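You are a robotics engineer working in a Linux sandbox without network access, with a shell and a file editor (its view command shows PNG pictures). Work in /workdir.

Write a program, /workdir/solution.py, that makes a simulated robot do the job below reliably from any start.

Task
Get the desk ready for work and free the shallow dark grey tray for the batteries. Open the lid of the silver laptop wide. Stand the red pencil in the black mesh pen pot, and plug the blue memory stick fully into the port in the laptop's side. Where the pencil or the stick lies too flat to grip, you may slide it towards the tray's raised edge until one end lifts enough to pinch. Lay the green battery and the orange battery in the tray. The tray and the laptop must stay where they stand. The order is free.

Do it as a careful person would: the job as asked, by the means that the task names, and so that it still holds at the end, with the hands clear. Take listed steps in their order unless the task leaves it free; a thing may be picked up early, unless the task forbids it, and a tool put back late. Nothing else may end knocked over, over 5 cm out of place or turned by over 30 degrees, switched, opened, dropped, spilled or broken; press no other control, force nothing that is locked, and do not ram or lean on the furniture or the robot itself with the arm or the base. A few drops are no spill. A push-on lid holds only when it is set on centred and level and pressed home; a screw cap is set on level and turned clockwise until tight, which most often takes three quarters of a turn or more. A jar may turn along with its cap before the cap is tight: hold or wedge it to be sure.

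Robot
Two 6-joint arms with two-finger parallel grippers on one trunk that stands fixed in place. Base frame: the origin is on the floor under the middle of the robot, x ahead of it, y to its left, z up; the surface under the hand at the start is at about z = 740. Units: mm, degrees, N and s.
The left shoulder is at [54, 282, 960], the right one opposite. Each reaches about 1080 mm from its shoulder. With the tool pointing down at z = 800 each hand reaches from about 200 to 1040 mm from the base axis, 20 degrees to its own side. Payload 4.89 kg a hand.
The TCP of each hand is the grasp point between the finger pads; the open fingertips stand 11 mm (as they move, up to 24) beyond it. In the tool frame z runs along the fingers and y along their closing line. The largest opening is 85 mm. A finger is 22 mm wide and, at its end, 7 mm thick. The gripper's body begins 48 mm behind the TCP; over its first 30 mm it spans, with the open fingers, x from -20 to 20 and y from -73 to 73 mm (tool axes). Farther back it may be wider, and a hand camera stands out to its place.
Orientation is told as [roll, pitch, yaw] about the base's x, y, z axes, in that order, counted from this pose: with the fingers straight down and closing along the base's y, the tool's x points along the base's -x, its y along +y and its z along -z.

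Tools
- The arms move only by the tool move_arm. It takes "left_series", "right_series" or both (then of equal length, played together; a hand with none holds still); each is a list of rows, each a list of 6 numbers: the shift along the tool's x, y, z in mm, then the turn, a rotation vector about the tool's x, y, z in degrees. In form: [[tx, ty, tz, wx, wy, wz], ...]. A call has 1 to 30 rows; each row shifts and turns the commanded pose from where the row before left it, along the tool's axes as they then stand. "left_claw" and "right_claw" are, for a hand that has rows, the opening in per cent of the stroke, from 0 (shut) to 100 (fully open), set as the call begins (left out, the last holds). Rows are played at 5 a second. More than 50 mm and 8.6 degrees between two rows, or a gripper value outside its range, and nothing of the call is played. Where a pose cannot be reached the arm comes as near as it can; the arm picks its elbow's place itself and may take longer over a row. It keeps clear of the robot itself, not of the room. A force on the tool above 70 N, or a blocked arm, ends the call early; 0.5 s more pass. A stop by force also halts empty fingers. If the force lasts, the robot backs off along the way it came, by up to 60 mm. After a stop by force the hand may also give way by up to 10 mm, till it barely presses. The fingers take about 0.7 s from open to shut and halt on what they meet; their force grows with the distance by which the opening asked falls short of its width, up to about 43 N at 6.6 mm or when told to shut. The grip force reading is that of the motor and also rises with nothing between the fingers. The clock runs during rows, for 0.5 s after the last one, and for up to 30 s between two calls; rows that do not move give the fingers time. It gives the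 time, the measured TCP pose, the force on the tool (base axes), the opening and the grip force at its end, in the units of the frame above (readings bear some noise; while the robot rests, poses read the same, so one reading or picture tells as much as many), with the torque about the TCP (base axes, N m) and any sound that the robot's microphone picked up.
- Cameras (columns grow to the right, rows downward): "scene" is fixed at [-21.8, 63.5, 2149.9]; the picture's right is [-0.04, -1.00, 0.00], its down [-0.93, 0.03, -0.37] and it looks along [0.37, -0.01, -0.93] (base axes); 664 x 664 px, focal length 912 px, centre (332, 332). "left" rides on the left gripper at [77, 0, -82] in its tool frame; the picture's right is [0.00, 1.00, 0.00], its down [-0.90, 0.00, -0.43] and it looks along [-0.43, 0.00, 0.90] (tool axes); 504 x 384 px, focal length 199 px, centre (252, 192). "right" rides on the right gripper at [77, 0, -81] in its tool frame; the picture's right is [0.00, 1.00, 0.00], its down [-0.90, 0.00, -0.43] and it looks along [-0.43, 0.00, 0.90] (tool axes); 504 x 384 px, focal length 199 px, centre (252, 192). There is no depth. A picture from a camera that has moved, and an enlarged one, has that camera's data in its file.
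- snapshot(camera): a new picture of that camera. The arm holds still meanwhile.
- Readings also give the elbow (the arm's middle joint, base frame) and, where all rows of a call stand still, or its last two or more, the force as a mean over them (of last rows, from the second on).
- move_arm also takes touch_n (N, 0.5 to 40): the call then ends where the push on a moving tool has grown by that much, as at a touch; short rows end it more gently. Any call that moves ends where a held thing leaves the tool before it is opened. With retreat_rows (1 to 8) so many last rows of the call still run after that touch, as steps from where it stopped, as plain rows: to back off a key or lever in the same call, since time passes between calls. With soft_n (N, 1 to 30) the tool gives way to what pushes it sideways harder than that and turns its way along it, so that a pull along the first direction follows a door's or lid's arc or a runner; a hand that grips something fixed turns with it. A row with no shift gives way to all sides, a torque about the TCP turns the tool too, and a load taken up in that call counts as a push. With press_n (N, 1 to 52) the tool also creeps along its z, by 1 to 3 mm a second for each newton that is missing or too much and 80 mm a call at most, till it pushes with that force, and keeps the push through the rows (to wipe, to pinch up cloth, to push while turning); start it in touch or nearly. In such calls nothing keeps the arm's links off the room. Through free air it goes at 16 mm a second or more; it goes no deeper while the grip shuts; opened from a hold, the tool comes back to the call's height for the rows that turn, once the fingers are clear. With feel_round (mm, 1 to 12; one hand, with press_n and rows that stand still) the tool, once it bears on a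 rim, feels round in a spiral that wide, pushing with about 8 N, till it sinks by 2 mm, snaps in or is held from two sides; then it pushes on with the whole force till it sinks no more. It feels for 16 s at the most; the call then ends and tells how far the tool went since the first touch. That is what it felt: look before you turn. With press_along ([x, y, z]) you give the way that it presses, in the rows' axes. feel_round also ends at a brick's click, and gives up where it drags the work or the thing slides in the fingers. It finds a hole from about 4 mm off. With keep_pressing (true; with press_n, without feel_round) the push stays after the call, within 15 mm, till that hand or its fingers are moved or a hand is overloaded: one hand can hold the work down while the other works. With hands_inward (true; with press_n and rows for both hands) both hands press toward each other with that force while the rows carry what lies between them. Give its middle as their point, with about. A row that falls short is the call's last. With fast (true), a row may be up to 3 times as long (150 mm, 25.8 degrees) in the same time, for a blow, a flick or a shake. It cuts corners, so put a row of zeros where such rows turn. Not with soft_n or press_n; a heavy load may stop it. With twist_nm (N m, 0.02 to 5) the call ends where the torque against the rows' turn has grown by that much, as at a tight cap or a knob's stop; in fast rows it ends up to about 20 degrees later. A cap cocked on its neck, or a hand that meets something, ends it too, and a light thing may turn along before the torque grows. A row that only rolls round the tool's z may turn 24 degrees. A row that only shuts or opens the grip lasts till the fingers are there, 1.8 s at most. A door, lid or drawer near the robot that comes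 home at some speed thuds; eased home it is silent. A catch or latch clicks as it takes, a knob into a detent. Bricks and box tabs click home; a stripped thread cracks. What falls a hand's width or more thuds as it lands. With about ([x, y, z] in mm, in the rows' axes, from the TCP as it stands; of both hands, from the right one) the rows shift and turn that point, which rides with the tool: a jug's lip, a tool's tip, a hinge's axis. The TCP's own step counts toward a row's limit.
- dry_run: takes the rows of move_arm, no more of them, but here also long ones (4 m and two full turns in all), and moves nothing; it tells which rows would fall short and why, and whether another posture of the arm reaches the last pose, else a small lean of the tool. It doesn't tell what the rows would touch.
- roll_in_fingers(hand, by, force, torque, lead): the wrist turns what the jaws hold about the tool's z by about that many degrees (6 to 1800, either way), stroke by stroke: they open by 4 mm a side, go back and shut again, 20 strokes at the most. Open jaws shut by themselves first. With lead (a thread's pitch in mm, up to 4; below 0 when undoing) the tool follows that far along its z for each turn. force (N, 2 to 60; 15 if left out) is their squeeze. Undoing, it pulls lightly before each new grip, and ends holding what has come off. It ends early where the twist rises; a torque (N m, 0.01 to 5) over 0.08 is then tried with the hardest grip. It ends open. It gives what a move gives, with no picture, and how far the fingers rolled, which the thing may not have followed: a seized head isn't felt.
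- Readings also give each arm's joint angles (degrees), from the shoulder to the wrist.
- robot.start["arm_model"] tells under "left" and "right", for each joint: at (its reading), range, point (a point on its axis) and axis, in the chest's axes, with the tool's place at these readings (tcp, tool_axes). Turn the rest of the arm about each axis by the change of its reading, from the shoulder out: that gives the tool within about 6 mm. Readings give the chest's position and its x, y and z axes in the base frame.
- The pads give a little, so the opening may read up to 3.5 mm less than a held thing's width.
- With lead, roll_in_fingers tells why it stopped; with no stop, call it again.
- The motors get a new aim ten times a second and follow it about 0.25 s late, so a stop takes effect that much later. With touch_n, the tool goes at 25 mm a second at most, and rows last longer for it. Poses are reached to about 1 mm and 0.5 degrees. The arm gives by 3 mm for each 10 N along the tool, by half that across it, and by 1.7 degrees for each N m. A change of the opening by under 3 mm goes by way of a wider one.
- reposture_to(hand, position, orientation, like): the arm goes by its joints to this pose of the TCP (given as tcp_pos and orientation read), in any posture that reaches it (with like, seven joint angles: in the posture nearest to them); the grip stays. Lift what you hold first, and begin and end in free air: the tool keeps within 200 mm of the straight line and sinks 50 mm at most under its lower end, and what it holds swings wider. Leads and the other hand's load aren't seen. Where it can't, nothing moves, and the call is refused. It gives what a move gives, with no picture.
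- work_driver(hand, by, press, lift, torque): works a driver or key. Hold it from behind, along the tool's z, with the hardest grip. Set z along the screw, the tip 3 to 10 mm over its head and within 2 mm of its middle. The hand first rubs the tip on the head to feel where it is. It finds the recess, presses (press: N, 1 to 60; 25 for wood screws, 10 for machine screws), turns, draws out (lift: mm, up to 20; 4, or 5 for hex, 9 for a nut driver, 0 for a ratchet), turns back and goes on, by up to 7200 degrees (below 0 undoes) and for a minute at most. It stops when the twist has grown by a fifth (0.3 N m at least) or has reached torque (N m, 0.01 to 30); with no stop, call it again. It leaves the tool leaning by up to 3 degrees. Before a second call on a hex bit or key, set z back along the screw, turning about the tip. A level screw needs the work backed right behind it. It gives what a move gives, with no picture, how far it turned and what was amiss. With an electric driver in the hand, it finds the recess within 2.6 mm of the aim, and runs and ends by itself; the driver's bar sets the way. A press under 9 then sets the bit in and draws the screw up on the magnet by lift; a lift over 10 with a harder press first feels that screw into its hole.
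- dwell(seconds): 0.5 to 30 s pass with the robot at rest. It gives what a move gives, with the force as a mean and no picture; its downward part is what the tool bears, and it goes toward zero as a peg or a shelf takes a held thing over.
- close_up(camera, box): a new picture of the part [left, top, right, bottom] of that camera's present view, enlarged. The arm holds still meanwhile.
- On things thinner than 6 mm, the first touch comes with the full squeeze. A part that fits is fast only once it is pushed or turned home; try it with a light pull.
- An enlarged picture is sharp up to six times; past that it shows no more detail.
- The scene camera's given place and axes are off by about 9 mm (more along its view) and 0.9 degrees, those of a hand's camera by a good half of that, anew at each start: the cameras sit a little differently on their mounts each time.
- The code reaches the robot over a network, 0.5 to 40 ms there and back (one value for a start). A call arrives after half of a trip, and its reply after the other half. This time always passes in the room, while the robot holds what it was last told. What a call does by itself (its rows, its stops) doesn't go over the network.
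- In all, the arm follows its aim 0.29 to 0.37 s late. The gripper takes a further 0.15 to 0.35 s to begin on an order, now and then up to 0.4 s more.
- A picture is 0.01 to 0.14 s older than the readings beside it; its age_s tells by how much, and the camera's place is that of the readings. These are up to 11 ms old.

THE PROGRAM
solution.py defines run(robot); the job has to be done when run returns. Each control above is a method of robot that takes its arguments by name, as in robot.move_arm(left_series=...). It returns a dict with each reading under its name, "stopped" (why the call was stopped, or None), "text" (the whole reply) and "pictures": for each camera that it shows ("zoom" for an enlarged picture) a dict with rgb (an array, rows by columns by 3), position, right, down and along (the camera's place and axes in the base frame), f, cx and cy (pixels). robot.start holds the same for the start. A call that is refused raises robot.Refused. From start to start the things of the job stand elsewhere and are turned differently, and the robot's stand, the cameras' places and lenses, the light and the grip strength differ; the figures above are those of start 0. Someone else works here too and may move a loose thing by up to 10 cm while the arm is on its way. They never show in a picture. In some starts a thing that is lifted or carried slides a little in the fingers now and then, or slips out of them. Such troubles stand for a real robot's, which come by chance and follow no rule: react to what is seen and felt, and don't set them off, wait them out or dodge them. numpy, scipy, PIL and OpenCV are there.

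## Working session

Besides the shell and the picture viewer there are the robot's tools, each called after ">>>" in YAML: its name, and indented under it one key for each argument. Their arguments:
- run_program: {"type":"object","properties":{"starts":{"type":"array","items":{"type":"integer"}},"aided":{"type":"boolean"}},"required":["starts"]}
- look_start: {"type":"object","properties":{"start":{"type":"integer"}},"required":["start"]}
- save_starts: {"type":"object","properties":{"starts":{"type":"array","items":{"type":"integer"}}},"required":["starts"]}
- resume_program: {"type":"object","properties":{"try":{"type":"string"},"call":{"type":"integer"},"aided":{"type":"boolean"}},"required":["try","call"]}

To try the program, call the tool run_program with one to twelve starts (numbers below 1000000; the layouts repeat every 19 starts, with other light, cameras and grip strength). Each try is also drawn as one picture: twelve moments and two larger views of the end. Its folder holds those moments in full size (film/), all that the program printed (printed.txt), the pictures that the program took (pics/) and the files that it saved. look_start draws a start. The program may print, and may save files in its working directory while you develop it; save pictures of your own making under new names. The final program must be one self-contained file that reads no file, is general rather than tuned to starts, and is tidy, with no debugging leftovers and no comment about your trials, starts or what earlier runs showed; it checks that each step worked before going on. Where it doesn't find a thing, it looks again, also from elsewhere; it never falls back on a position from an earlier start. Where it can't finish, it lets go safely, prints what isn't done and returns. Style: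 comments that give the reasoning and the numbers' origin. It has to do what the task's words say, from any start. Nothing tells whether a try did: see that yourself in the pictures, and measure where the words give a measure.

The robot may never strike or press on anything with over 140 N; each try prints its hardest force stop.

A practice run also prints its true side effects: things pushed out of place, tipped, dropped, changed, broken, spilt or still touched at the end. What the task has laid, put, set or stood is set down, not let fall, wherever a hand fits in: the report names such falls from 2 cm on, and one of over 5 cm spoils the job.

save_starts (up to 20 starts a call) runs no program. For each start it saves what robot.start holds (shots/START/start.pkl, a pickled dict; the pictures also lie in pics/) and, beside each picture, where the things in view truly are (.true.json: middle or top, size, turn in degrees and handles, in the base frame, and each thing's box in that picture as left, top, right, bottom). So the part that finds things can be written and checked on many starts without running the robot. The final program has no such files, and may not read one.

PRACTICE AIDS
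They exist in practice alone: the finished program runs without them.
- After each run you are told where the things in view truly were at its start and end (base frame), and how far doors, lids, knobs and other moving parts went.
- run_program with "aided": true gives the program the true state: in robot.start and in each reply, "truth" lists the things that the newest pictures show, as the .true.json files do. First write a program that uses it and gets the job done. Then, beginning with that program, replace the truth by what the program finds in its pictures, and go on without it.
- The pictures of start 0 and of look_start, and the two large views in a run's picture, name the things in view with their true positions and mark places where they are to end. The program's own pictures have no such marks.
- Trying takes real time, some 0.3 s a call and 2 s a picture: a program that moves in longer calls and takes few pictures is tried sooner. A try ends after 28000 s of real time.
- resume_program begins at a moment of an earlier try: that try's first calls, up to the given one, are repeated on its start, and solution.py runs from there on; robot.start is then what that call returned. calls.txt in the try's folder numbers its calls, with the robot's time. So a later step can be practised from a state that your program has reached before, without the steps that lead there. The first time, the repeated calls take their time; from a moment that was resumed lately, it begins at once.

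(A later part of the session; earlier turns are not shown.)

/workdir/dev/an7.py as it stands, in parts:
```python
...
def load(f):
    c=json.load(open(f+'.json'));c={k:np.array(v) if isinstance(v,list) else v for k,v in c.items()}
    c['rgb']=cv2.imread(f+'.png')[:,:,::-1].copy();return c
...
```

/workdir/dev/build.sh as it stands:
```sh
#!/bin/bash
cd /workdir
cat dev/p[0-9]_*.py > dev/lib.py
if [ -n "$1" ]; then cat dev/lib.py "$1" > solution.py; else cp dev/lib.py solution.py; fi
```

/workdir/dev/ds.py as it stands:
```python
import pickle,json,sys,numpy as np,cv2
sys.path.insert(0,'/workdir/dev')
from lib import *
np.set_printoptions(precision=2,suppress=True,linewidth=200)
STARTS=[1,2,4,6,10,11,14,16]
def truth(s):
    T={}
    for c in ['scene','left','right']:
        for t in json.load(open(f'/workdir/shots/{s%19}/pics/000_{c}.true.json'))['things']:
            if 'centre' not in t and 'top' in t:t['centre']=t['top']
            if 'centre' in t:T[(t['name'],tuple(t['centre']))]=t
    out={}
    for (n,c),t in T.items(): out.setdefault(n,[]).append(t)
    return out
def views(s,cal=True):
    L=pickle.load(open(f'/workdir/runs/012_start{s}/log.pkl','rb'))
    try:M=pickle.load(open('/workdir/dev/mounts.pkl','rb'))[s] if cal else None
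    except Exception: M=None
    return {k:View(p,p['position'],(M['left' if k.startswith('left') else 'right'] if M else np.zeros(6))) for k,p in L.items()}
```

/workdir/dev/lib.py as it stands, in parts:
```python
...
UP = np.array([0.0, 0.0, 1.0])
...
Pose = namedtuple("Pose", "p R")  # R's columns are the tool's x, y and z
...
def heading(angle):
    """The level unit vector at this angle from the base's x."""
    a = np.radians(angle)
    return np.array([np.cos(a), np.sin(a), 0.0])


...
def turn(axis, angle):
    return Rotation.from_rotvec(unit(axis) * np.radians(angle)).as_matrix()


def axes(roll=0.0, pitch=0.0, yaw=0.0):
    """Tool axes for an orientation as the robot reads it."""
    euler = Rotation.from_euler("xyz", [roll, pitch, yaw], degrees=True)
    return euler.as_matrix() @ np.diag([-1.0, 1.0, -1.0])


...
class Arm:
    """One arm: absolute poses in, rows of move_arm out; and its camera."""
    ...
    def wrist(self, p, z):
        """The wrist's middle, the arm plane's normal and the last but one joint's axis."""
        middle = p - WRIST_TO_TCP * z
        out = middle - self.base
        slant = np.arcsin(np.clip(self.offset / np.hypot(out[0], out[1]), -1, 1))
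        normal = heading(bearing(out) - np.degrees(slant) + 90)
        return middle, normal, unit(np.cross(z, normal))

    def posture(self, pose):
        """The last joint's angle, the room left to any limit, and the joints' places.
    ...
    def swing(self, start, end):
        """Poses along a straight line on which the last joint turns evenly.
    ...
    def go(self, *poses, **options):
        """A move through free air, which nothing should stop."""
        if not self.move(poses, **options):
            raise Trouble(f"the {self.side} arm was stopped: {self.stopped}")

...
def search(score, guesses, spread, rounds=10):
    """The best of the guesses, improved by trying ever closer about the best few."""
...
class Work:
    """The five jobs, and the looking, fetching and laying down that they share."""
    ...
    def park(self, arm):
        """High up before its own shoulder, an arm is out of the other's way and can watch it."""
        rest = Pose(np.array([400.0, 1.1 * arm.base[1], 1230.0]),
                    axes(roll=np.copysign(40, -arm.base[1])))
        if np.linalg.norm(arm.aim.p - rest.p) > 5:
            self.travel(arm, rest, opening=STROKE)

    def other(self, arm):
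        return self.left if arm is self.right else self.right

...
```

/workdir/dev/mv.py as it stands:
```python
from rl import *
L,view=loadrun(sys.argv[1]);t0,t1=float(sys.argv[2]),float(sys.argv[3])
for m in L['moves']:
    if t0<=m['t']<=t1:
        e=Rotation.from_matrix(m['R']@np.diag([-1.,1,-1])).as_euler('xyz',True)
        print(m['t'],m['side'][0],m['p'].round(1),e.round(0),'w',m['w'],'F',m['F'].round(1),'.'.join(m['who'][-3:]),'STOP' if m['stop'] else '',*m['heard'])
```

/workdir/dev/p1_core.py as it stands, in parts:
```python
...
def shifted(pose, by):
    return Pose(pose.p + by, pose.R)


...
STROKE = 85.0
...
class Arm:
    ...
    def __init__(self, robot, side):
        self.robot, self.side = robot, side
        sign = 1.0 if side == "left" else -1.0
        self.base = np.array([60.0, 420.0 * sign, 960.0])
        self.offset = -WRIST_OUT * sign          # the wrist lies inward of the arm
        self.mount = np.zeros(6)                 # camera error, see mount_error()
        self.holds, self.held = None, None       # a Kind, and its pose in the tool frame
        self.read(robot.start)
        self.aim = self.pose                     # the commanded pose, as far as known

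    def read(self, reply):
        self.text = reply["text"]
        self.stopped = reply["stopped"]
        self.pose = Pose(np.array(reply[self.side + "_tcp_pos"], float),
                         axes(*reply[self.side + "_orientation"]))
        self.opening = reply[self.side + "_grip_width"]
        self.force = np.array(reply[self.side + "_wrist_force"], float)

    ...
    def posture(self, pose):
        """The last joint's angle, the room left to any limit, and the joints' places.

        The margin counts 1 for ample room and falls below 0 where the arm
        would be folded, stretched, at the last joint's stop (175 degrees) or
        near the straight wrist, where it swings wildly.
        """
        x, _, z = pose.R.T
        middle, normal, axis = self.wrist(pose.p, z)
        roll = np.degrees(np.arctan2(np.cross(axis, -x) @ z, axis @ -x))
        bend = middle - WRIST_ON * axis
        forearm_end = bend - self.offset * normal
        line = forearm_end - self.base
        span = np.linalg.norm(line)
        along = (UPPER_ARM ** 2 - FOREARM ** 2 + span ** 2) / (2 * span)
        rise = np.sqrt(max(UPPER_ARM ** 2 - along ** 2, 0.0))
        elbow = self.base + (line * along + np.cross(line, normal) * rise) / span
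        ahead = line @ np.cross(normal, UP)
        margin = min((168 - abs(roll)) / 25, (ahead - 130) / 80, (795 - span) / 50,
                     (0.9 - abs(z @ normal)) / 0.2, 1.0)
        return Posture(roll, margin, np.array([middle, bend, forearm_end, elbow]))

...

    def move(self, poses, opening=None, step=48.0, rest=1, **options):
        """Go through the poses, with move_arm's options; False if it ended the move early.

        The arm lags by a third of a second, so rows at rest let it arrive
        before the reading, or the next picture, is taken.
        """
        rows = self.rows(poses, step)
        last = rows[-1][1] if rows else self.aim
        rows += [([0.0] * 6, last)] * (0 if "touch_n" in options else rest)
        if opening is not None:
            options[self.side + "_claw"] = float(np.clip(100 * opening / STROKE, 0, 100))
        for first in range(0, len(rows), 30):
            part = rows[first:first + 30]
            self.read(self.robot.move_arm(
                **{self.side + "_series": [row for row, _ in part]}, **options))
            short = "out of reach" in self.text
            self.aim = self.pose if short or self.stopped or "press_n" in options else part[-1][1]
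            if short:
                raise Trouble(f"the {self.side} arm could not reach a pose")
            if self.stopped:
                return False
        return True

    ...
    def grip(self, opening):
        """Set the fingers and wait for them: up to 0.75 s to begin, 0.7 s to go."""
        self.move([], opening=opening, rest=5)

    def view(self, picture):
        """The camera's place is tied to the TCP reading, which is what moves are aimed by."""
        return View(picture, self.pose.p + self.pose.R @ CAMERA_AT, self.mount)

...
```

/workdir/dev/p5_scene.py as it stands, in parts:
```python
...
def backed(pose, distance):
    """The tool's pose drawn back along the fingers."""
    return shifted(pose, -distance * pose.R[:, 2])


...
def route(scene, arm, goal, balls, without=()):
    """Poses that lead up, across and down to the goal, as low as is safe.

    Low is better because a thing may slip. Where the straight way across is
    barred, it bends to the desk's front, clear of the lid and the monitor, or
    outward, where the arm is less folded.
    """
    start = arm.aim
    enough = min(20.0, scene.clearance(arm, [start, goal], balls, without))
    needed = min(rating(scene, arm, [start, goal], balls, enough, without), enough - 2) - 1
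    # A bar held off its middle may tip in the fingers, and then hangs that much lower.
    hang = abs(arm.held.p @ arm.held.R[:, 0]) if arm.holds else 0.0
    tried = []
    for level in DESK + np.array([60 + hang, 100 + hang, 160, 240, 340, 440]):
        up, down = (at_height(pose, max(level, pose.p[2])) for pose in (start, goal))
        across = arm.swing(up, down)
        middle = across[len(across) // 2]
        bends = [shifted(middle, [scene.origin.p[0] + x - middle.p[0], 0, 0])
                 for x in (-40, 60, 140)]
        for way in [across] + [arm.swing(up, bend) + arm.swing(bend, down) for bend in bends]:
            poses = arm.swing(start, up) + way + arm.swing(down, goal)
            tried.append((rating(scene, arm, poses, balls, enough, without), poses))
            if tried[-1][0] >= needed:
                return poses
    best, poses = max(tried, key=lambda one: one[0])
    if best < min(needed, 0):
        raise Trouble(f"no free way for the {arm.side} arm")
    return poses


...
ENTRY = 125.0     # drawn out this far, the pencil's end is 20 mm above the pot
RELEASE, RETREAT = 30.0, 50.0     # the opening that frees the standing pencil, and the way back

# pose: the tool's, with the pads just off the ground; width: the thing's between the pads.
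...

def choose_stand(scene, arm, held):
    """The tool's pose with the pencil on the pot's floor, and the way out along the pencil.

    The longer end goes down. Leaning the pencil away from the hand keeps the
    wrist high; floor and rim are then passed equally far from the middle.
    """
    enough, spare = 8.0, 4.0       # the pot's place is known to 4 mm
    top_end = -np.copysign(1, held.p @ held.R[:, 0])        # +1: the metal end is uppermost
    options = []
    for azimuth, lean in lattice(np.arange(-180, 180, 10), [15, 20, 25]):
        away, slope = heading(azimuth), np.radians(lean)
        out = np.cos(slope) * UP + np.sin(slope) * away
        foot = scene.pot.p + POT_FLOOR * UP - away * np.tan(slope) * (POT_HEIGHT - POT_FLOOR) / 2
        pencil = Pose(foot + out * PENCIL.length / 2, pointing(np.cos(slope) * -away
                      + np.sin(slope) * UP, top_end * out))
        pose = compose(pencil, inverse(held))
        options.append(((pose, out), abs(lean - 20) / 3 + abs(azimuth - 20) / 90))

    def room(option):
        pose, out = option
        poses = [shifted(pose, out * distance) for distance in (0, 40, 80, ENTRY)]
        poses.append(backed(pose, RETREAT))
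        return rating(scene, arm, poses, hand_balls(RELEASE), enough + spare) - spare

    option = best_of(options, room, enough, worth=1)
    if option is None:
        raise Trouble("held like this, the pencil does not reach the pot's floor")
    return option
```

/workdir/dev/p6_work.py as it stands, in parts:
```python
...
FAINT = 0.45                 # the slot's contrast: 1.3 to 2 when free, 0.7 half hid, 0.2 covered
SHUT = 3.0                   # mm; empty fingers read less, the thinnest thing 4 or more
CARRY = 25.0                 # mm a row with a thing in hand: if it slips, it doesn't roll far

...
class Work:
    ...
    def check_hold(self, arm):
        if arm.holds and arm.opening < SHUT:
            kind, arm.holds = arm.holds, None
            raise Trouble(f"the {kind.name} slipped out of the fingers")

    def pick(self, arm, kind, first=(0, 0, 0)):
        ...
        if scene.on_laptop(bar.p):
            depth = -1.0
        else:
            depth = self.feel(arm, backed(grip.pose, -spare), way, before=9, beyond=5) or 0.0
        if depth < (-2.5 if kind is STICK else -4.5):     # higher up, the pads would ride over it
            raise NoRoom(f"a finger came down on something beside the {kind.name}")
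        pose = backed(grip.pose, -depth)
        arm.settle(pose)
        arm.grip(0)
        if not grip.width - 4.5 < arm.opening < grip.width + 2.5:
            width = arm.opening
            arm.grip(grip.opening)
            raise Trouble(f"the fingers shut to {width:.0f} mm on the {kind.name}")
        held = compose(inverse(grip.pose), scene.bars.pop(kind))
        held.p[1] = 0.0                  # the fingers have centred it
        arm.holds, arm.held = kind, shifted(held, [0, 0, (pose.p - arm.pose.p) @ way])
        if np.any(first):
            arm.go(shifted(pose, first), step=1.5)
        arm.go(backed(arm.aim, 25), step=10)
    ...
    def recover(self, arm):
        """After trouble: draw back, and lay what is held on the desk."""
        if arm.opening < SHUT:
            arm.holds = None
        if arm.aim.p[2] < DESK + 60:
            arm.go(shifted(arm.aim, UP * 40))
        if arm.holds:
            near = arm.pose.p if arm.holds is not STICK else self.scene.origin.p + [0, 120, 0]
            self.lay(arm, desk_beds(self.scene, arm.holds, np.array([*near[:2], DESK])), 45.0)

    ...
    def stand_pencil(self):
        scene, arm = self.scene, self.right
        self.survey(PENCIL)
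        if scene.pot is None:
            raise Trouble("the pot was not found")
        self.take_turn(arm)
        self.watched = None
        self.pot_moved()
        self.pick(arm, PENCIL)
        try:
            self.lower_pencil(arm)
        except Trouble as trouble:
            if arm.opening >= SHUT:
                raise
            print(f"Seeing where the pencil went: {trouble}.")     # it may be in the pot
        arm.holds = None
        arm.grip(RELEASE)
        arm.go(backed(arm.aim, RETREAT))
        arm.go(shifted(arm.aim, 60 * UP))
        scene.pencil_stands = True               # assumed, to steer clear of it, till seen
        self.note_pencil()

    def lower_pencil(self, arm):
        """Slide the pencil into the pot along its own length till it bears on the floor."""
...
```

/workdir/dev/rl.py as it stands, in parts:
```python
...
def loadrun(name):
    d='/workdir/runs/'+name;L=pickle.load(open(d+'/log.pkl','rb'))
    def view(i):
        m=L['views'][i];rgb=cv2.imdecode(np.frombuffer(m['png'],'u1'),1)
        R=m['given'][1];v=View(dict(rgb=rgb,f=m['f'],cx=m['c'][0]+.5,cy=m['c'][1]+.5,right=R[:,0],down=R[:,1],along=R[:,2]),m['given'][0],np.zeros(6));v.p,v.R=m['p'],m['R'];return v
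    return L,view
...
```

```bash
cd /workdir/dev && ls; python mv.py 032_start115 443 475 | cut -c1-200; cat > t40.py <<'E'
from rl import *
L,view=loadrun('032_start115')
class R: start={'text':'','stopped':None,**{s+k:v for s in('left','right') for k,v in(('_tcp_pos',[0,0,0]),('_orientation',[0,0,0]),('_grip_width',0),('_wrist_force',[0,0,0]))}}
arm=Arm(R,'right')
for m in L['moves']:
    if 443<m['t']<470 and m['side']=='right':
        pose=Pose(m['p'],m['R']);P=arm.posture(pose)
        middle,normal,axis=arm.wrist(pose.p,pose.R[:,2])
        line=P.joints[2]-arm.base
        print(m['t'],round(P.roll),round(P.margin,2),'ahead',(line@np.cross(normal,UP)).round(),'span',np.linalg.norm(line).round(),P.joints.round().tolist())
E
python t40.py
```

```text
an1.py
an2.py
an3.py
an4.py
an5.py
an6.py
an7.py
an8.py
base0.py
build.sh
ds.py
hook.py
hook_drop.py
hook_hem.py
hook_pivot.py
hook_prof.py
lib.py
mont.py
mounts.pkl
mounts_old.pkl
mv.py
old
old017
old025
old029
p1_core.py
p3_bars.py
p4_outlines.py
p5_scene.py
p6_work.py
rl.py
t1.py
t10.py
t11.py
t12.py
t13.py
t14.py
t15.py
t16.py
t17.py
t18.py
t2.py
t20.py
t21.py
t22.py
t23.py
t24.py
t25.py
t26.py
t27.py
t28.py
t3.py
t30.py
t31.py
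t32.py
t33.py
t34.py
t35.py
t4.py
t5.py
t6.py
t7.py
t8.py
t9.py
443.8 r [ 516.9 -229.9  986.5] [   1.   61. -149.] w 7.5 F [0.3 0.6 0.3] lower_pencil.travel.go 
445.8 r [ 583.1 -273.6 1002.7] [   0.   70. -150.] w 7.5 F [-0.2 -0.4  0.4] lower_pencil.travel.go 
451.5 r [ 550.1 -291.7  897.3] [   0.   70. -150.] w 7.5 F [0.5 0.  0.5] attempt.stand_pencil.lower_pencil 
452.5 r [ 550.1 -291.6  897.4] [   0.   70. -150.] w 7.5 F [-0.4  0.1 -0.5] lower_pencil.feel.go 
455.9 r [ 545.7 -293.2  884.4] [   0.   70. -150.] w 7.5 F [-0.1 -0.1  0.2] stand_pencil.lower_pencil.feel STOP
458.3 r [ 545.7 -293.2  884.4] [   0.   70. -150.] w 29.6 F [ 0.4 -0.3 -0.1] attempt.stand_pencil.grip 
459.6 r [ 506.  -317.5  902.1] [   0.   70. -150.] w 29.6 F [-0.2  0.8 -0.4] attempt.stand_pencil.go 
460.4 r [ 504.9 -317.3  924.7] [   0.   70. -150.] w 29.6 F [-0.3 -0.1  1.1] attempt.stand_pencil.go 
462.4 r [ 504.9 -317.3  924.7] [   0.   70. -150.] w 85.1 F [-1.3 -0.8  0.1] look_from.travel.go 
463.4 r [ 504.9 -317.3  924.7] [   0.   70. -150.] w 85.1 F [-0.6  1.3  0.7] look_from.travel.go 
464.5 r [ 504.9 -317.3  924.7] [   0.   70. -150.] w 85.1 F [0.3 0.8 0. ] look_from.travel.go 
465.6 r [ 504.9 -317.3  924.7] [   0.   70. -150.] w 85.1 F [-0.2 -0.3 -0.1] look_from.travel.go 
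466.8 r [ 504.9 -317.3  924.7] [   0.   70. -150.] w 85.1 F [0.4 0.6 0.7] look_from.travel.go 
473.5 r [ 402.7 -460.9 1229.3] [40.  0. -0.] w 85.1 F [ 0.5 -0.3  0.7] park.travel.go 
474.5 r [ 402.8 -460.9 1229.3] [40.  0. -0.] w 85.1 F [-0.1 -0.1 -0.4] park.travel.go 
443.8 157 0.44 ahead 194.0 span 203.0 [[333.0, -335.0, 1103.0], [275.0, -325.0, 1022.0], [250.0, -456.0, 1022.0], [101.0, -428.0, 1383.0]]
445.8 159 0.35 ahead 251.0 span 254.0 [[385.0, -386.0, 1085.0], [340.0, -371.0, 997.0], [298.0, -499.0, 997.0], [176.0, -458.0, 1367.0]]
451.5 155 0.52 ahead 208.0 span 218.0 [[352.0, -404.0, 980.0], [305.0, -383.0, 894.0], [250.0, -505.0, 894.0], [315.0, -535.0, 1280.0]]
452.5 155 0.53 ahead 208.0 span 218.0 [[353.0, -405.0, 980.0], [305.0, -383.0, 895.0], [250.0, -505.0, 895.0], [315.0, -535.0, 1280.0]]
455.9 154 0.55 ahead 202.0 span 217.0 [[348.0, -406.0, 967.0], [300.0, -384.0, 882.0], [244.0, -505.0, 882.0], [331.0, -546.0, 1262.0]]
458.3 154 0.55 ahead 202.0 span 217.0 [[348.0, -406.0, 967.0], [300.0, -384.0, 882.0], [244.0, -505.0, 882.0], [331.0, -546.0, 1262.0]]
459.6 144 0.18 ahead 145.0 span 154.0 [[309.0, -431.0, 984.0], [255.0, -393.0, 908.0], [179.0, -503.0, 908.0], [295.0, -585.0, 1274.0]]
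460.4 144 0.17 ahead 143.0 span 146.0 [[307.0, -430.0, 1007.0], [254.0, -393.0, 931.0], [177.0, -502.0, 931.0], [256.0, -558.0, 1311.0]]
462.4 144 0.17 ahead 143.0 span 146.0 [[307.0, -430.0, 1007.0], [254.0, -393.0, 931.0], [177.0, -502.0, 931.0], [256.0, -558.0, 1311.0]]
463.4 144 0.17 ahead 143.0 span 146.0 [[307.0, -430.0, 1007.0], [254.0, -393.0, 931.0], [177.0, -503.0, 931.0], [256.0, -558.0, 1311.0]]
464.5 144 0.17 ahead 143.0 span 146.0 [[307.0, -430.0, 1007.0], [254.0, -393.0, 931.0], [177.0, -502.0, 931.0], [256.0, -558.0, 1311.0]]
465.6 144 0.17 ahead 143.0 span 146.0 [[307.0, -430.0, 1007.0], [254.0, -393.0, 931.0], [177.0, -503.0, 931.0], [256.0, -558.0, 1311.0]]
466.8 144 0.17 ahead 143.0 span 146.0 [[307.0, -430.0, 1007.0], [254.0, -393.0, 931.0], [177.0, -503.0, 931.0], [256.0, -558.0, 1311.0]]
```

```bash
cd /workdir/dev && cat > hook_dry.py <<'E'


import pickle as _pk
def run(robot):
    rng=np.random.default_rng(1);out=[]
    work=Work(robot)
    for arm in (work.right,work.left):
        work.park(work.other(arm))
        s=np.sign(arm.base[1])
        arm.go(*arm.swing(arm.aim,Pose(np.array([520.,s*300,1000]),axes())))
        n=0
        while n<(450 if s<0 else 200):
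            p=np.array([rng.uniform(260,720),s*rng.uniform(-150,620),rng.uniform(760,1150)])
            tilt,az=rng.uniform(0,85 if s<0 else 35),rng.uniform(0,360)
            R=turn(heading(az+90),-tilt)@axes(yaw=rng.uniform(0,360))
            goal=Pose(p,R);m=arm.posture(goal).margin
            if not -0.3<m<0.9 and rng.random()>0.05*(m>0):continue
            poses=arm.swing(arm.aim,goal)
            if len(poses)>30:continue
            rows=[];p0,R0=arm.aim
            for g in poses:
                rows.append([float(v) for v in (*(R0.T@(g.p-p0)),*Rotation.from_matrix(R0.T@g.R).as_rotvec(degrees=True))]);p0,R0=g
            try:r=robot.dry_run(**{arm.side+'_series':rows})['text']
            except Exception as e:r='EXC '+str(e)
            out.append((arm.side,[tuple(g) for g in poses],r));n+=1
    _pk.dump(out,open('dry.pkl','wb'))
    for o in out[:6]:print(o[2][:400])
E
./build.sh dev/hook_dry.py
```

```text
(no output)
```

>>> run_program:
  starts: [0]

```text
start 0: the program ran to its end; ended at 30 s after 654 calls; force stops 0; side effects: none; picture: runs/033_start0/film.png
truly, at the start (base frame, mm): laptop lid middle [490.0, 255.0, 805.0], turned to 24.4 degrees (shut 0.0, open 130.0); pencil middle [391.0, -28.0, 744.0], turned 2.0 degrees; pen pot middle [571.0, -223.0, 789.0], turned 98.0 degrees; memory stick middle [440.0, -121.0, 747.0], turned 90.0 degrees; laptop middle [478.0, 254.0, 746.0], turned 8.0 degrees; rechargeable battery middle [329.0, -323.0, 747.0], turned -123.0 degrees; battery tray top [440.0, -100.0, 744.0], turned -90.0 degrees; rechargeable battery middle [342.0, -167.0, 747.0], turned 154.0 degrees; curved monitor middle [765.0, -121.0, 1043.0], turned to 0.0 degrees (shut -3.0, open 14.0);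 monitor stand middle [783.0, -118.0, 925.0], turned -89.0 degrees; laptop trackpad middle [412.0, 250.0, 751.0], slid to -0.0 (shut 0.0, open 1.0); battery tray middle [440.0, -100.0, 744.0], turned -90.0 degrees
truly, at the end (base frame, mm): laptop lid middle [490.0, 255.0, 805.0], turned to 24.4 degrees (shut 0.0, open 130.0); pencil middle [391.0, -28.0, 744.0], turned 2.0 degrees; pen pot middle [571.0, -223.0, 789.0], turned 98.0 degrees; memory stick middle [440.0, -121.0, 747.0], turned 90.0 degrees; laptop middle [478.0, 254.0, 746.0], turned 8.0 degrees; rechargeable battery middle [329.0, -323.0, 747.0], turned -123.0 degrees; battery tray top [440.0, -100.0, 744.0], turned -90.0 degrees; rechargeable battery middle [342.0, -167.0, 747.0], turned 154.0 degrees; laptop trackpad middle [412.0, 250.0, 751.0], slid to -0.0 (shut 0.0, open 1.0); laptop lead plug middle [541.0, 447.0, 746.0], turned 97.0 degrees; interface gain knob middle [721.0, 210.0, 760.0], turned to 0.0 degrees (shut 0.0, open 270.0); plastic token middle [522.0, 502.0, 742.0], turned -90.0 degrees; interface line knob middle [733.0, 166.0, 760.0], turned to 100.0 degrees (shut 0.0, open 270.0); interface output knob middle [775.0, 162.0, 791.0], turned to 170.0 degrees (shut 0.0, open 270.0); audio interface middle [782.0, 200.0, 762.0], turned -76.0 degrees; recorder level dial middle [532.0, 611.0, 775.0], turned to 180.0 degrees (shut 0.0, open 270.0)
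truly, parts that move: laptop lid turns from 0 (shut) to 130 (open) degrees: 24.4 at the start, 24.4 to 24.4 on the way, 24.4 at the end; curved monitor turns from -3 (shut) to 14 (open) degrees: 0 at the start, 0 to 0 on the way, 0 at the end; laptop trackpad slides from 0 (shut) to 1 (open) mm: -0 at the start, -0 to -0 on the way, -0 at the end; left mouse button slides from 0 (shut) to 1 (open) mm: -0 at the start, -0 to -0 on the way, -0 at the end; right mouse button slides from 0 (shut) to 1 (open) mm: -0 at the start, -0 to -0 on the way, -0 at the end; drum accent knob turns from 0 (shut) to 270 (open) degrees: 90 at the start, 90 to 90 on the way, 90 at the end; drum reverb knob turns from 0 (shut) to 270 (open) degrees: 90 at the start, 90 to 90 on the way, 90 at the end; interface gain knob turns from 0 (shut) to 270 (open) degrees: 0 at the start, 0 to 0 on the way, 0 at the end
every row is in reach
every row is in reach
every row is in reach
every row is in reach
every row is in reach
every row is in reach
```

```bash
cd /workdir/dev && cat > t41.py <<'E'
from rl import *
import re,collections
out=pickle.load(open('/workdir/runs/033_start0/dry.pkl','rb'))
class R: start={'text':'','stopped':None,**{s+k:v for s in('left','right') for k,v in(('_tcp_pos',[0,0,0]),('_orientation',[0,0,0]),('_grip_width',0),('_wrist_force',[0,0,0]))}}
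arms={s:Arm(R,s) for s in('left','right')}
def feat(arm,pose):
    P=arm.posture(pose);middle,normal,axis=arm.wrist(pose.p,pose.R[:,2]);line=P.joints[2]-arm.base
    return dict(m=round(P.margin,2),roll=round(P.roll),ahead=round(line@np.cross(normal,UP)),span=round(np.linalg.norm(line)),zn=round(pose.R[:,2]@normal,2),zz=round(pose.R[2,2],2),zo=round(pose.R[:,2]@np.cross(normal,UP),2),cam=(pose.R[:,0]@np.column_stack([np.cross(normal,UP),normal,UP])).round(1).tolist(),p=pose.p.round().tolist())
if __name__=='__main__':
  bad=[o for o in out if 'every row' not in o[2]]
  print(len(out),len(bad));print(bad[0][2][:600])
  rows=[]
  for side,poses,t in bad:
    k=int(re.search(r'row (\d+)',t).group(1));why=re.search(r'row \d+: ([^;]*)',t)
    why=why.group(1)[:45] if why else t[:60]
    ms=[arms[side].posture(Pose(*g)).margin for g in poses[:k]]
    rows.append((min(ms),side[0],why,feat(arms[side],Pose(*poses[k-1]))))
  print(collections.Counter((r[2],r[0]>=0) for r in rows))
  for r in sorted(rows,key=lambda r:-r[0]):
    if r[0]>=0:print(round(r[0],2),*r[1:3],*[f'{k}={v}' for k,v in r[3].items()])
E
python t41.py | cut -c1-220 | head -70
```

```text
650 32
right hand would fall short: row 18, 19, 20, 21, 22, 23, 24 (row 18: the arm would meet the robot's body; short by 4.0 mm and 7.0 degrees; another posture of the arm reaches the last pose)
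Counter({("the arm would meet the robot's body", np.True_): 23, ("the arm would meet the robot's body", np.False_): 6, ('the arm would meet the other arm', True): 3})
1.0 r the arm would meet the other arm m=1.0 roll=-35 ahead=674 span=685 zn=-0.61 zz=-0.37 zo=-0.7 cam=[-0.1, -0.5, 0.9] p=[312.0, 69.0, 906.0]
0.83 r the arm would meet the robot's body m=0.83 roll=-73 ahead=302 span=337 zn=-0.73 zz=-0.42 zo=0.53 cam=[-0.7, -0.6, 0.2] p=[476.0, -151.0, 788.0]
0.79 r the arm would meet the robot's body m=0.79 roll=71 ahead=304 span=324 zn=-0.74 zz=-0.34 zo=0.58 cam=[0.4, 0.6, -0.6] p=[434.0, -93.0, 853.0]
0.52 r the arm would meet the other arm m=0.52 roll=49 ahead=560 span=603 zn=-0.8 zz=-0.48 zo=-0.37 cam=[-0.9, 0.5, -0.1] p=[293.0, 82.0, 1005.0]
0.46 r the arm would meet the robot's body m=0.46 roll=41 ahead=166 span=195 zn=-0.73 zz=-0.27 zo=0.63 cam=[0.1, 0.5, -0.9] p=[401.0, -539.0, 887.0]
0.33 r the arm would meet the other arm m=0.46 roll=57 ahead=598 span=653 zn=-0.81 zz=-0.09 zo=-0.58 cam=[-0.8, 0.5, 0.4] p=[287.0, -1.0, 1100.0]
0.32 r the arm would meet the robot's body m=0.32 roll=77 ahead=321 span=322 zn=-0.84 zz=-0.5 zo=-0.23 cam=[-0.5, 0.5, -0.6] p=[301.0, -150.0, 783.0]
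0.31 r the arm would meet the robot's body m=0.33 roll=-86 ahead=156 span=181 zn=0.67 zz=-0.35 zo=0.65 cam=[0.6, -0.7, -0.4] p=[439.0, -146.0, 872.0]
0.23 r the arm would meet the robot's body m=0.23 roll=-128 ahead=395 span=413 zn=-0.85 zz=-0.51 zo=-0.1 cam=[0.7, -0.4, 0.5] p=[516.0, -285.0, 938.0]
0.2 l the arm would meet the robot's body m=0.2 roll=99 ahead=146 span=150 zn=-0.04 zz=-0.91 zo=0.41 cam=[0.2, 1.0, 0.0] p=[285.0, 131.0, 815.0]
0.18 r the arm would meet the robot's body m=0.18 roll=-119 ahead=456 span=544 zn=-0.86 zz=-0.44 zo=-0.24 cam=[0.8, -0.4, 0.4] p=[510.0, -223.0, 1100.0]
0.18 r the arm would meet the robot's body m=0.18 roll=-48 ahead=384 span=409 zn=-0.86 zz=-0.42 zo=0.29 cam=[-0.9, -0.4, 0.1] p=[437.0, -32.0, 774.0]
0.18 r the arm would meet the robot's body m=0.18 roll=72 ahead=492 span=513 zn=-0.86 zz=-0.5 zo=-0.08 cam=[-0.4, 0.5, -0.8] p=[443.0, 12.0, 969.0]
0.17 r the arm would meet the robot's body m=0.17 roll=38 ahead=661 span=661 zn=-0.87 zz=-0.34 zo=-0.37 cam=[-0.9, 0.3, 0.2] p=[702.0, -358.0, 807.0]
0.17 r the arm would meet the robot's body m=0.17 roll=64 ahead=144 span=149 zn=-0.12 zz=-0.91 zo=0.39 cam=[-0.4, 0.9, -0.3] p=[393.0, -518.0, 818.0]
0.16 r the arm would meet the robot's body m=0.16 roll=62 ahead=440 span=462 zn=-0.87 zz=-0.4 zo=-0.3 cam=[-0.8, 0.4, -0.3] p=[457.0, -198.0, 946.0]
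0.16 r the arm would meet the robot's body m=0.16 roll=43 ahead=143 span=221 zn=0.44 zz=-0.74 zo=-0.51 cam=[-0.4, 0.6, 0.7] p=[306.0, -330.0, 893.0]
0.15 r the arm would meet the robot's body m=0.15 roll=-96 ahead=142 span=143 zn=-0.5 zz=-0.83 zo=0.26 cam=[-0.0, -0.9, 0.5] p=[360.0, -426.0, 803.0]
0.14 r the arm would meet the robot's body m=0.14 roll=57 ahead=379 span=384 zn=-0.87 zz=-0.49 zo=0.02 cam=[-0.5, 0.4, -0.8] p=[367.0, -38.0, 780.0]
0.12 r the arm would meet the robot's body m=0.12 roll=-93 ahead=175 span=201 zn=-0.88 zz=-0.4 zo=0.28 cam=[-0.5, -0.5, 0.7] p=[343.0, -244.0, 823.0]
0.12 r the arm would meet the robot's body m=0.12 roll=-122 ahead=282 span=297 zn=-0.88 zz=-0.37 zo=0.31 cam=[-0.1, -0.4, 0.9] p=[468.0, -252.0, 1030.0]
0.09 r the arm would meet the robot's body m=0.09 roll=30 ahead=570 span=571 zn=-0.88 zz=-0.41 zo=-0.22 cam=[-1.0, 0.2, 0.0] p=[412.0, 77.0, 769.0]
0.07 r the arm would meet the robot's body m=0.07 roll=66 ahead=136 span=138 zn=-0.27 zz=-0.48 zo=0.84 cam=[0.0, 0.9, -0.5] p=[428.0, -279.0, 956.0]
0.04 r the arm would meet the robot's body m=0.04 roll=75 ahead=173 span=197 zn=-0.89 zz=-0.44 zo=0.12 cam=[-0.0, 0.4, -0.9] p=[343.0, -545.0, 787.0]
0.04 r the arm would meet the robot's body m=0.04 roll=-100 ahead=271 span=272 zn=-0.89 zz=-0.39 zo=0.23 cam=[-0.3, -0.4, 0.8] p=[464.0, -302.0, 937.0]
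0.02 l the arm would meet the robot's body m=0.02 roll=3 ahead=132 span=148 zn=0.0 zz=-1.0 zo=0.0 cam=[-1.0, 0.0, -0.0] p=[261.0, 242.0, 784.0]
```

```bash
cd /workdir/dev && cat > t42.py <<'E'
from rl import *
import os,collections
W=collections.defaultdict(list);lo=collections.defaultdict(list)
for d in sorted(glob.glob('/workdir/runs/0*')):
    n=os.path.basename(d)
    if not os.path.exists(d+'/log.pkl') or n<sys.argv[1]:continue
    L,view=loadrun(n)
    if 'moves' not in L:continue
    for side in('left','right'):
        M=[m for m in L['moves'] if m['side']==side]
        for i,m in enumerate(M):
            if m['who'][-2:]==['pick','grip'] and m['w']<M[i-1]['w']-3:
                k=min((7.5,14,17,50),key=lambda w:abs(w-m['w']));W[k].append(m['w'])
                j=i
                while j+1<len(M) and M[j+1]['who'][-1]!='grip' and abs(M[j+1]['w']-m['w'])<2.5:j+=1
                lo[k].append(round(min(x['w'] for x in M[i:j+1]),1))
for k in W:print(k,len(W[k]),sorted(collections.Counter(W[k]).items()),'\n   min while held',sorted(collections.Counter(lo[k]).items()))
E
python t42.py 018; cat > t43.py <<'E'
from t41 import *
ok=[]
for side,poses,t in out:
    k=len(poses) if 'every row' in t else int(re.search(r'row (\d+)',t).group(1))-1
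    ok+=[(side,feat(arms[side],Pose(*g))) for g in poses[max(k-3,0):k]]
print('lowest spans ok',sorted((f['span'],f['ahead']) for s,f in ok)[:25])
print('zn ok right',sorted((f['zn'],f['zo']) for s,f in ok if s=='right')[:40:2])
print('zn ok right',sorted((f['zn'],f['zo']) for s,f in ok if s=='right')[-10:])
E
python t43.py | sed 's/np.float64//g'
```

```text
17 105 [(16.1, 1), (16.5, 2), (16.6, 10), (16.7, 10), (16.8, 14), (16.9, 14), (17.0, 11), (17.1, 14), (17.2, 12), (17.3, 11), (17.4, 5), (17.5, 1)] 
   min while held [(16.1, 1), (16.5, 7), (16.6, 15), (16.7, 22), (16.8, 21), (16.9, 17), (17.0, 10), (17.1, 5), (17.2, 4), (17.3, 1), (17.4, 2)]
14 91 [(13.4, 2), (13.5, 1), (13.7, 4), (13.8, 9), (13.9, 19), (14.0, 20), (14.1, 24), (14.2, 10), (14.3, 1), (14.4, 1)] 
   min while held [(13.4, 2), (13.5, 1), (13.6, 2), (13.7, 4), (13.8, 10), (13.9, 19), (14.0, 19), (14.1, 23), (14.2, 9), (14.3, 1), (14.4, 1)]
50 14 [(50.2, 4), (50.3, 1), (50.4, 2), (50.5, 4), (50.6, 2), (50.7, 1)] 
   min while held [(50.2, 4), (50.3, 1), (50.4, 2), (50.5, 4), (50.6, 2), (50.7, 1)]
7.5 53 [(0.0, 4), (0.1, 1), (6.0, 1), (6.5, 1), (6.6, 4), (6.7, 3), (6.8, 3), (6.9, 6), (7.0, 2), (7.1, 3), (7.3, 2), (7.4, 1), (7.5, 6), (7.6, 7), (7.7, 5), (7.8, 3), (7.9, 1)] 
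   min while held [(0.0, 4), (0.1, 1), (6.0, 1), (6.2, 1), (6.3, 2), (6.5, 4), (6.6, 3), (6.7, 5), (6.8, 3), (6.9, 6), (7.0, 2), (7.1, 3), (7.4, 1), (7.5, 5), (7.6, 4), (7.7, 4), (7.8, 3), (7.9, 1)]
lowest spans ok [(147, 147), (147, 147), (148, 141), (149, 147), (150, 146), (151, 142), (152, 125), (152, 150), (153, 123), (154, 147), (155, 153), (158, 136), (159, 159), (160, 151), (160, 157), (161, 157), (162, 162), (163, 107), (164, 137), (166, 150), (167, 155), (168, 143), (168, 152), (169, 137), (169, 152)]
zn ok right [((-0.96), (-0.23)), ((-0.95), (-0.23)), ((-0.95), (0.29)), ((-0.94), (-0.21)), ((-0.93), (-0.26)), ((-0.93), (-0.26)), ((-0.93), (-0.22)), ((-0.93), (0.06)), ((-0.92), (-0.23)), ((-0.92), (0.34)), ((-0.91), (-0.23)), ((-0.91), (-0.14)), ((-0.9), (-0.22)), ((-0.89), (-0.33)), ((-0.89), (-0.2)), ((-0.89), (-0.01)), ((-0.89), (0.27)), ((-0.89), (0.29)), ((-0.89), (0.38)), ((-0.88), (-0.3))]
zn ok right [((0.94), (0.04)), ((0.94), (0.08)), ((0.94), (0.09)), ((0.94), (0.14)), ((0.94), (0.17)), ((0.95), (-0.15)), ((0.95), (0.06)), ((0.95), (0.17)), ((0.96), (-0.03)), ((0.96), (0.17))]
```

```bash
cd /workdir/dev && mkdir -p old032 && cp p?_*.py old032/ && python - <<'E'
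import re
def sub(f,a,b,n=1):
    s=open(f).read();assert s.count(a)==n,(f,a,s.count(a));open(f,'w').write(s.replace(a,b))
f='p1_core.py'
sub(f,'''        The margin counts 1 for ample room and falls below 0 where the arm
        would be folded, stretched, at the last joint's stop (175 degrees) or
        near the straight wrist, where it swings wildly.
''','''        The margin counts 1 for ample room and falls below 0 where the arm
        would be stretched, folded onto itself, at the last joint's stop (175
        degrees) or near the straight wrist, where it swings wildly. The
        folding limits are where dry_run finds the arm meeting the robot.
''')
sub(f,'''        ahead = line @ np.cross(normal, UP)
        margin = min((168 - abs(roll)) / 25, (ahead - 130) / 80, (795 - span) / 50,
                     (0.9 - abs(z @ normal)) / 0.2, 1.0)
''','''        ahead, inward = line @ np.cross(normal, UP), z @ normal * np.sign(self.offset)
        margin = min((168 - abs(roll)) / 25, (ahead - 130) / 80, (span - 155) / 50,
                     (795 - span) / 50, (0.9 - inward) / 0.2, (0.72 + inward) / 0.2, 1.0)
''')
sub(f,'''    def move(self, poses, opening=None''','''    def reaches(self, poses):
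        """Whether the robot's own test passes the way; it takes 30 rows, but long ones."""
        poses = [self.aim] + poses[::-1][::len(poses) // 30 + 1][::-1]
        rows = [[*(a.R.T @ (b.p - a.p)), *Rotation.from_matrix(a.R.T @ b.R).as_rotvec(True)]
                for a, b in zip(poses, poses[1:])]
        reply = self.robot.dry_run(**{self.side + "_series": np.array(rows).tolist()})
        return "fall short" not in reply["text"]

    def move(self, poses, opening=None''')
sub(f,'''        self.aim = self.pose                     # the commanded pose, as far as known
''','''        self.aim = self.pose                     # the commanded pose, as far as known
        self.asked = STROKE                      # the commanded opening
''')
sub(f,'''            options[self.side + "_claw"] = float(np.clip(100 * opening / STROKE, 0, 100))
''','''            self.asked = float(np.clip(opening, 0, STROKE))
            options[self.side + "_claw"] = 100 * self.asked / STROKE
''')
sub(f,'''    def view(self, picture):
''','''    def empty(self):
        """Only empty fingers close to the opening asked, which they read to 0.3 mm."""
        return self.opening < self.asked + 1.2

    def view(self, picture):
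''')
f='p5_scene.py'
sub(f,'''            if tried[-1][0] >= needed:
''','''            if tried[-1][0] >= needed and arm.reaches(poses):
''')
sub(f,'''RELEASE, RETREAT = 30.0, 50.0     # the opening that frees the standing pencil, and the way back
''','''RELEASE = 30.0    # the opening that frees the standing pencil
''')
sub(f,'''def choose_stand(scene, arm, held):
''','''def way_off(pose):
    """From the standing pencil the hand draws back along the fingers, then rises."""
    return [backed(pose, 50), shifted(backed(pose, 50), 60 * UP)]


def choose_stand(scene, arm, held):
''')
sub(f,'''        poses = [shifted(pose, out * distance) for distance in (0, 40, 80, ENTRY)]
        poses.append(backed(pose, RETREAT))
''','''        poses = [shifted(pose, out * distance) for distance in (0, 40, 80, ENTRY)] + way_off(pose)
''')
f='p6_work.py'
sub(f,'''SHUT = 3.0                   # mm; empty fingers read less, the thinnest thing 4 or more
''','''SQUEEZE = 3.0                # mm, or 20 N: thrice the port's push; the full 43 N flings what slips
''')
sub(f,"if arm.holds and arm.opening < SHUT:","if arm.holds and arm.empty():")
sub(f,'''        arm.grip(0)
        if not grip.width - 4.5 < arm.opening < grip.width + 2.5:
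''','''        arm.grip(grip.width - SQUEEZE)
        if arm.empty() or arm.opening > grip.width + 2.5:
''')
sub(f,"        if arm.opening < SHUT:\n","        if arm.empty():\n")
sub(f,"            if arm.opening >= SHUT:\n","            if not arm.empty():\n")
sub(f,'''        arm.go(backed(arm.aim, RETREAT))
        arm.go(shifted(arm.aim, 60 * UP))
        scene.pencil_stands = True               # assumed, to steer clear of it, till seen
''','''        scene.pencil_stands = True               # assumed, to steer clear of it, till seen
        for pose in way_off(arm.aim):
            arm.go(pose)
''')
E
./build.sh dev/hook.py; grep -n "SHUT\|RETREAT" p?_*.py; cat t10.py
```

```text
from ds import *
import time
class FR:
    def __init__(s,st):s.start=st
def scene_of(s):
    T=truth(s);off=np.array(T['laptop'][0]['centre'])-[478,254,746]
    S=Scene();S.tray=Pose(np.array([440,-100,740.])+off,np.eye(3));S.laptop=Pose(np.array([478,254,740.])+off,turn(UP,4));S.lids=[113.];S.origin=S.tray
    S.foot=Pose(np.array([666,-125,740.])+off,np.eye(3));S.pot=Pose(np.array([*T['pen pot'][0]['centre'][:2],740.]),np.eye(3))
    for kind,t in zip(BARS,T['rechargeable battery']+T['pencil']+T['memory stick']):
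        S.bars[kind]=Pose(np.array(t['centre']),turn(UP,t['yaw']+{'g':90,'o':90,'p':180,'m':0}[kind.name[0]]))
    return S
def desc(S,A,kind,g):
    b=S.bars[kind];loc=(g.pose.p+g.pose.R[:,2]*22-b.p)@b.R
    cl=S.clearance(A,[backed(g.pose,d) for d in (0,12,30,60)],hand_balls(g.opening),[kind])
    return f"{kind.name[0]} al{loc[0]:4.0f} w{g.width:.0f}/{g.opening:.0f} t{np.degrees(np.arccos(-g.pose.R[2,2].clip(-1,1))):2.0f} c{cl:3.0f} m{A.posture(g.pose).margin:.1f}"
if __name__=='__main__':
  for s in range(19):
    st=pickle.load(open(f'/workdir/shots/{s}/start.pkl','rb'));r=FR(st);L,R=Arm(r,'left'),Arm(r,'right');S=scene_of(s);out=[];t0=time.time()
    for kind in (STICK,GREEN,ORANGE,PENCIL):
        A=L if kind is STICK else R
        try:
            g=choose_grip(S,A,kind);out.append(desc(S,A,kind,g))
            held=compose(inverse(g.pose),S.bars.pop(kind))
            if kind is STICK: out[-1]+=f' {held.R[0,0]:.0f}'
            if kind in(GREEN,ORANGE):
                p=choose_bed(S,A,kind,held,g.width+9,tray_beds(S,kind),7);S.bars[kind]=compose(p,held);b=compose(inverse(S.tray),S.bars[kind]);out[-1]+=f' >{b.p[0]:.0f},{b.p[1]:.0f},{bearing(b.R[:,0]):.0f}'
            if kind is PENCIL:
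                p,o=choose_stand(S,A,held);out[-1]+=f' >az{bearing(o):.0f} l{np.degrees(np.arccos(o[2])):.0f} cam{p.R[2,0]:.0f} m{A.posture(p).margin:.1f} c{S.clearance(A,[p],hand_balls(30)):.0f}'
        except Trouble as e: out.append(str(e))
    print(s,' | '.join(out),round(time.time()-t0,1))
```

```bash
cd /workdir/dev && python t10.py | cut -c1-200
```

```text
0 m al  -6 w17/29 t 0 c 14 m1.0 -1 | g al  -3 w14/30 t15 c 90 m0.9 >-8,-32,90 | o al   0 w14/30 t 0 c 31 m1.0 >-8,32,90 | p al  54 w8/22 t 0 c 52 m1.0 >az40 l20 cam1 m0.5 c28 0.8
1 m al  -6 w17/29 t 0 c 14 m1.0 -1 | g al   0 w14/30 t 0 c 19 m1.0 >-8,-32,90 | o al   0 w50/64 t 0 c 17 m1.0 >16,-16,-90 | p al  54 w8/22 t 0 c 13 m1.0 >az90 l20 cam1 m0.3 c28 1.8
2 m al  -6 w17/29 t 0 c 14 m1.0 -1 | g al   0 w14/30 t 0 c 37 m1.0 >-8,-32,90 | o al   0 w14/30 t 0 c 30 m1.0 >-8,32,-90 | p al  54 w8/22 t 0 c 31 m1.0 >az100 l20 cam1 m1.0 c28 0.7
3 m al  -6 w17/29 t 0 c 14 m1.0 -1 | g al   0 w14/30 t 0 c 19 m1.0 >-8,-32,90 | o al   0 w14/30 t 0 c 85 m0.9 >-8,32,90 | p al -54 w8/22 t 0 c 13 m1.0 >az-10 l20 cam-1 m1.0 c28 0.8
4 m al  -6 w17/29 t 0 c  9 m1.0 -1 | g al   0 w14/30 t 0 c 45 m1.0 >-8,-32,90 | o al   5 w14/30 t30 c 57 m0.5 >-8,32,90 | p al -54 w8/22 t 0 c 51 m1.0 >az120 l20 cam1 m1.0 c28 0.7
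5 m al  -6 w17/29 t 0 c 14 m1.0 -1 | g al   0 w14/30 t 0 c 62 m1.0 >-8,-32,-90 | o al   0 w14/30 t 0 c 37 m1.0 >-8,32,90 | p al -54 w8/22 t 0 c 12 m1.0 >az-10 l20 cam-1 m1.0 c28 0.7
6 m al  -6 w17/29 t 0 c 14 m1.0 -1 | g al  -3 w14/30 t15 c 49 m0.6 >-8,-32,90 | o al   0 w50/64 t 0 c 35 m0.9 >16,-16,-90 | p al  22 w8/22 t 0 c 13 m1.0 | held like this, the pencil does not reach the
7 m al  -6 w17/29 t 0 c 14 m1.0 -1 | g al   3 w14/30 t15 c 55 m0.7 >-8,-32,90 | o al   0 w14/30 t 0 c 76 m1.0 >-8,32,-90 | p al  54 w8/22 t 0 c 22 m1.0 >az20 l20 cam-1 m1.0 c28 0.6
8 m al  -6 w17/29 t 0 c 14 m1.0 -1 | g al   0 w14/30 t 0 c 12 m1.0 >-8,-32,90 | o al   0 w14/30 t 0 c 10 m1.0 >-8,32,90 | p al -54 w8/22 t 0 c 50 m1.0 >az-10 l20 cam-1 m1.0 c28 0.7
9 m al  -6 w17/29 t 0 c 14 m1.0 -1 | g al  -3 w14/30 t15 c 70 m1.0 >-8,-32,-90 | o al   0 w14/30 t 0 c 25 m1.0 >-8,32,-90 | p al  54 w8/22 t 0 c 54 m1.0 >az110 l20 cam1 m0.7 c28 0.7
10 m al  -6 w17/29 t 0 c 14 m1.0 -1 | g al   0 w50/64 t 0 c  9 m1.0 >-16,-16,90 | o al   0 w14/30 t 0 c 31 m1.0 >8,32,90 | p al -54 w8/22 t 0 c 67 m1.0 >az20 l20 cam-1 m1.0 c28 1.0
11 m al   3 w17/29 t30 c 14 m1.0 -1 | g al   0 w14/30 t 0 c 87 m1.0 >-8,32,-90 | o al   0 w14/30 t 0 c 52 m1.0 >0,-32,180 | p al  54 w8/22 t 0 c 87 m1.0 >az20 l20 cam-1 m1.0 c28 1.3
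12 m al  -6 w17/29 t 0 c 14 m1.0 -1 | g al   0 w14/30 t 0 c 87 m1.0 >-8,-32,90 | o al   0 w14/30 t 0 c 61 m1.0 >-8,32,90 | p al -54 w8/22 t 0 c 27 m1.0 >az50 l20 cam1 m0.4 c28 1.0
13 m al  -6 w17/29 t 0 c 14 m1.0 -1 | g al   0 w14/30 t 0 c  7 m1.0 >-8,-32,90 | o al   0 w14/30 t 0 c 87 m0.8 >-8,32,90 | p al -54 w8/22 t 0 c 47 m1.0 >az40 l20 cam1 m0.4 c28 0.8
14 m al  -6 w17/29 t 0 c 14 m1.0 -1 | g al   0 w14/30 t 0 c 49 m1.0 >-8,-32,-90 | o al  -3 w14/30 t15 c 11 m1.0 >-8,32,90 | p al -54 w8/22 t 0 c 26 m1.0 >az70 l20 cam-1 m0.5 c28 0.8
15 m al  -6 w17/29 t 0 c 14 m1.0 -1 | g al   0 w14/30 t 0 c 29 m1.0 >-8,-32,90 | o al   3 w14/30 t15 c  8 m1.0 >-8,32,90 | p al -54 w8/22 t 0 c 48 m1.0 >az90 l20 cam1 m1.0 c28 0.7
16 m al  -6 w17/29 t 0 c 14 m1.0 -1 | g al  -3 w14/30 t15 c 12 m1.0 >-8,-32,90 | o al   0 w14/30 t 0 c 10 m0.1 >-8,32,-90 | p al  54 w8/22 t 0 c 74 m0.6 >az100 l20 cam1 m0.8 c28 1.1
17 m al  -6 w17/29 t 0 c 14 m1.0 -1 | g al   0 w14/30 t 0 c 67 m1.0 >-8,-32,-90 | o al   0 w14/30 t 0 c 37 m1.0 >-8,32,90 | p al -25 w8/22 t15 c 15 m1.0 | held like this, the pencil does not reach the
18 m al  -6 w17/29 t 0 c 14 m1.0 -1 | g al   0 w14/30 t 0 c 52 m1.0 >-8,-32,90 | o al   0 w14/30 t 0 c 81 m1.0 >-8,32,90 | p al  44 w8/16 t 0 c  8 m1.0 >az20 l20 cam-1 m1.0 c18 0.8
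```

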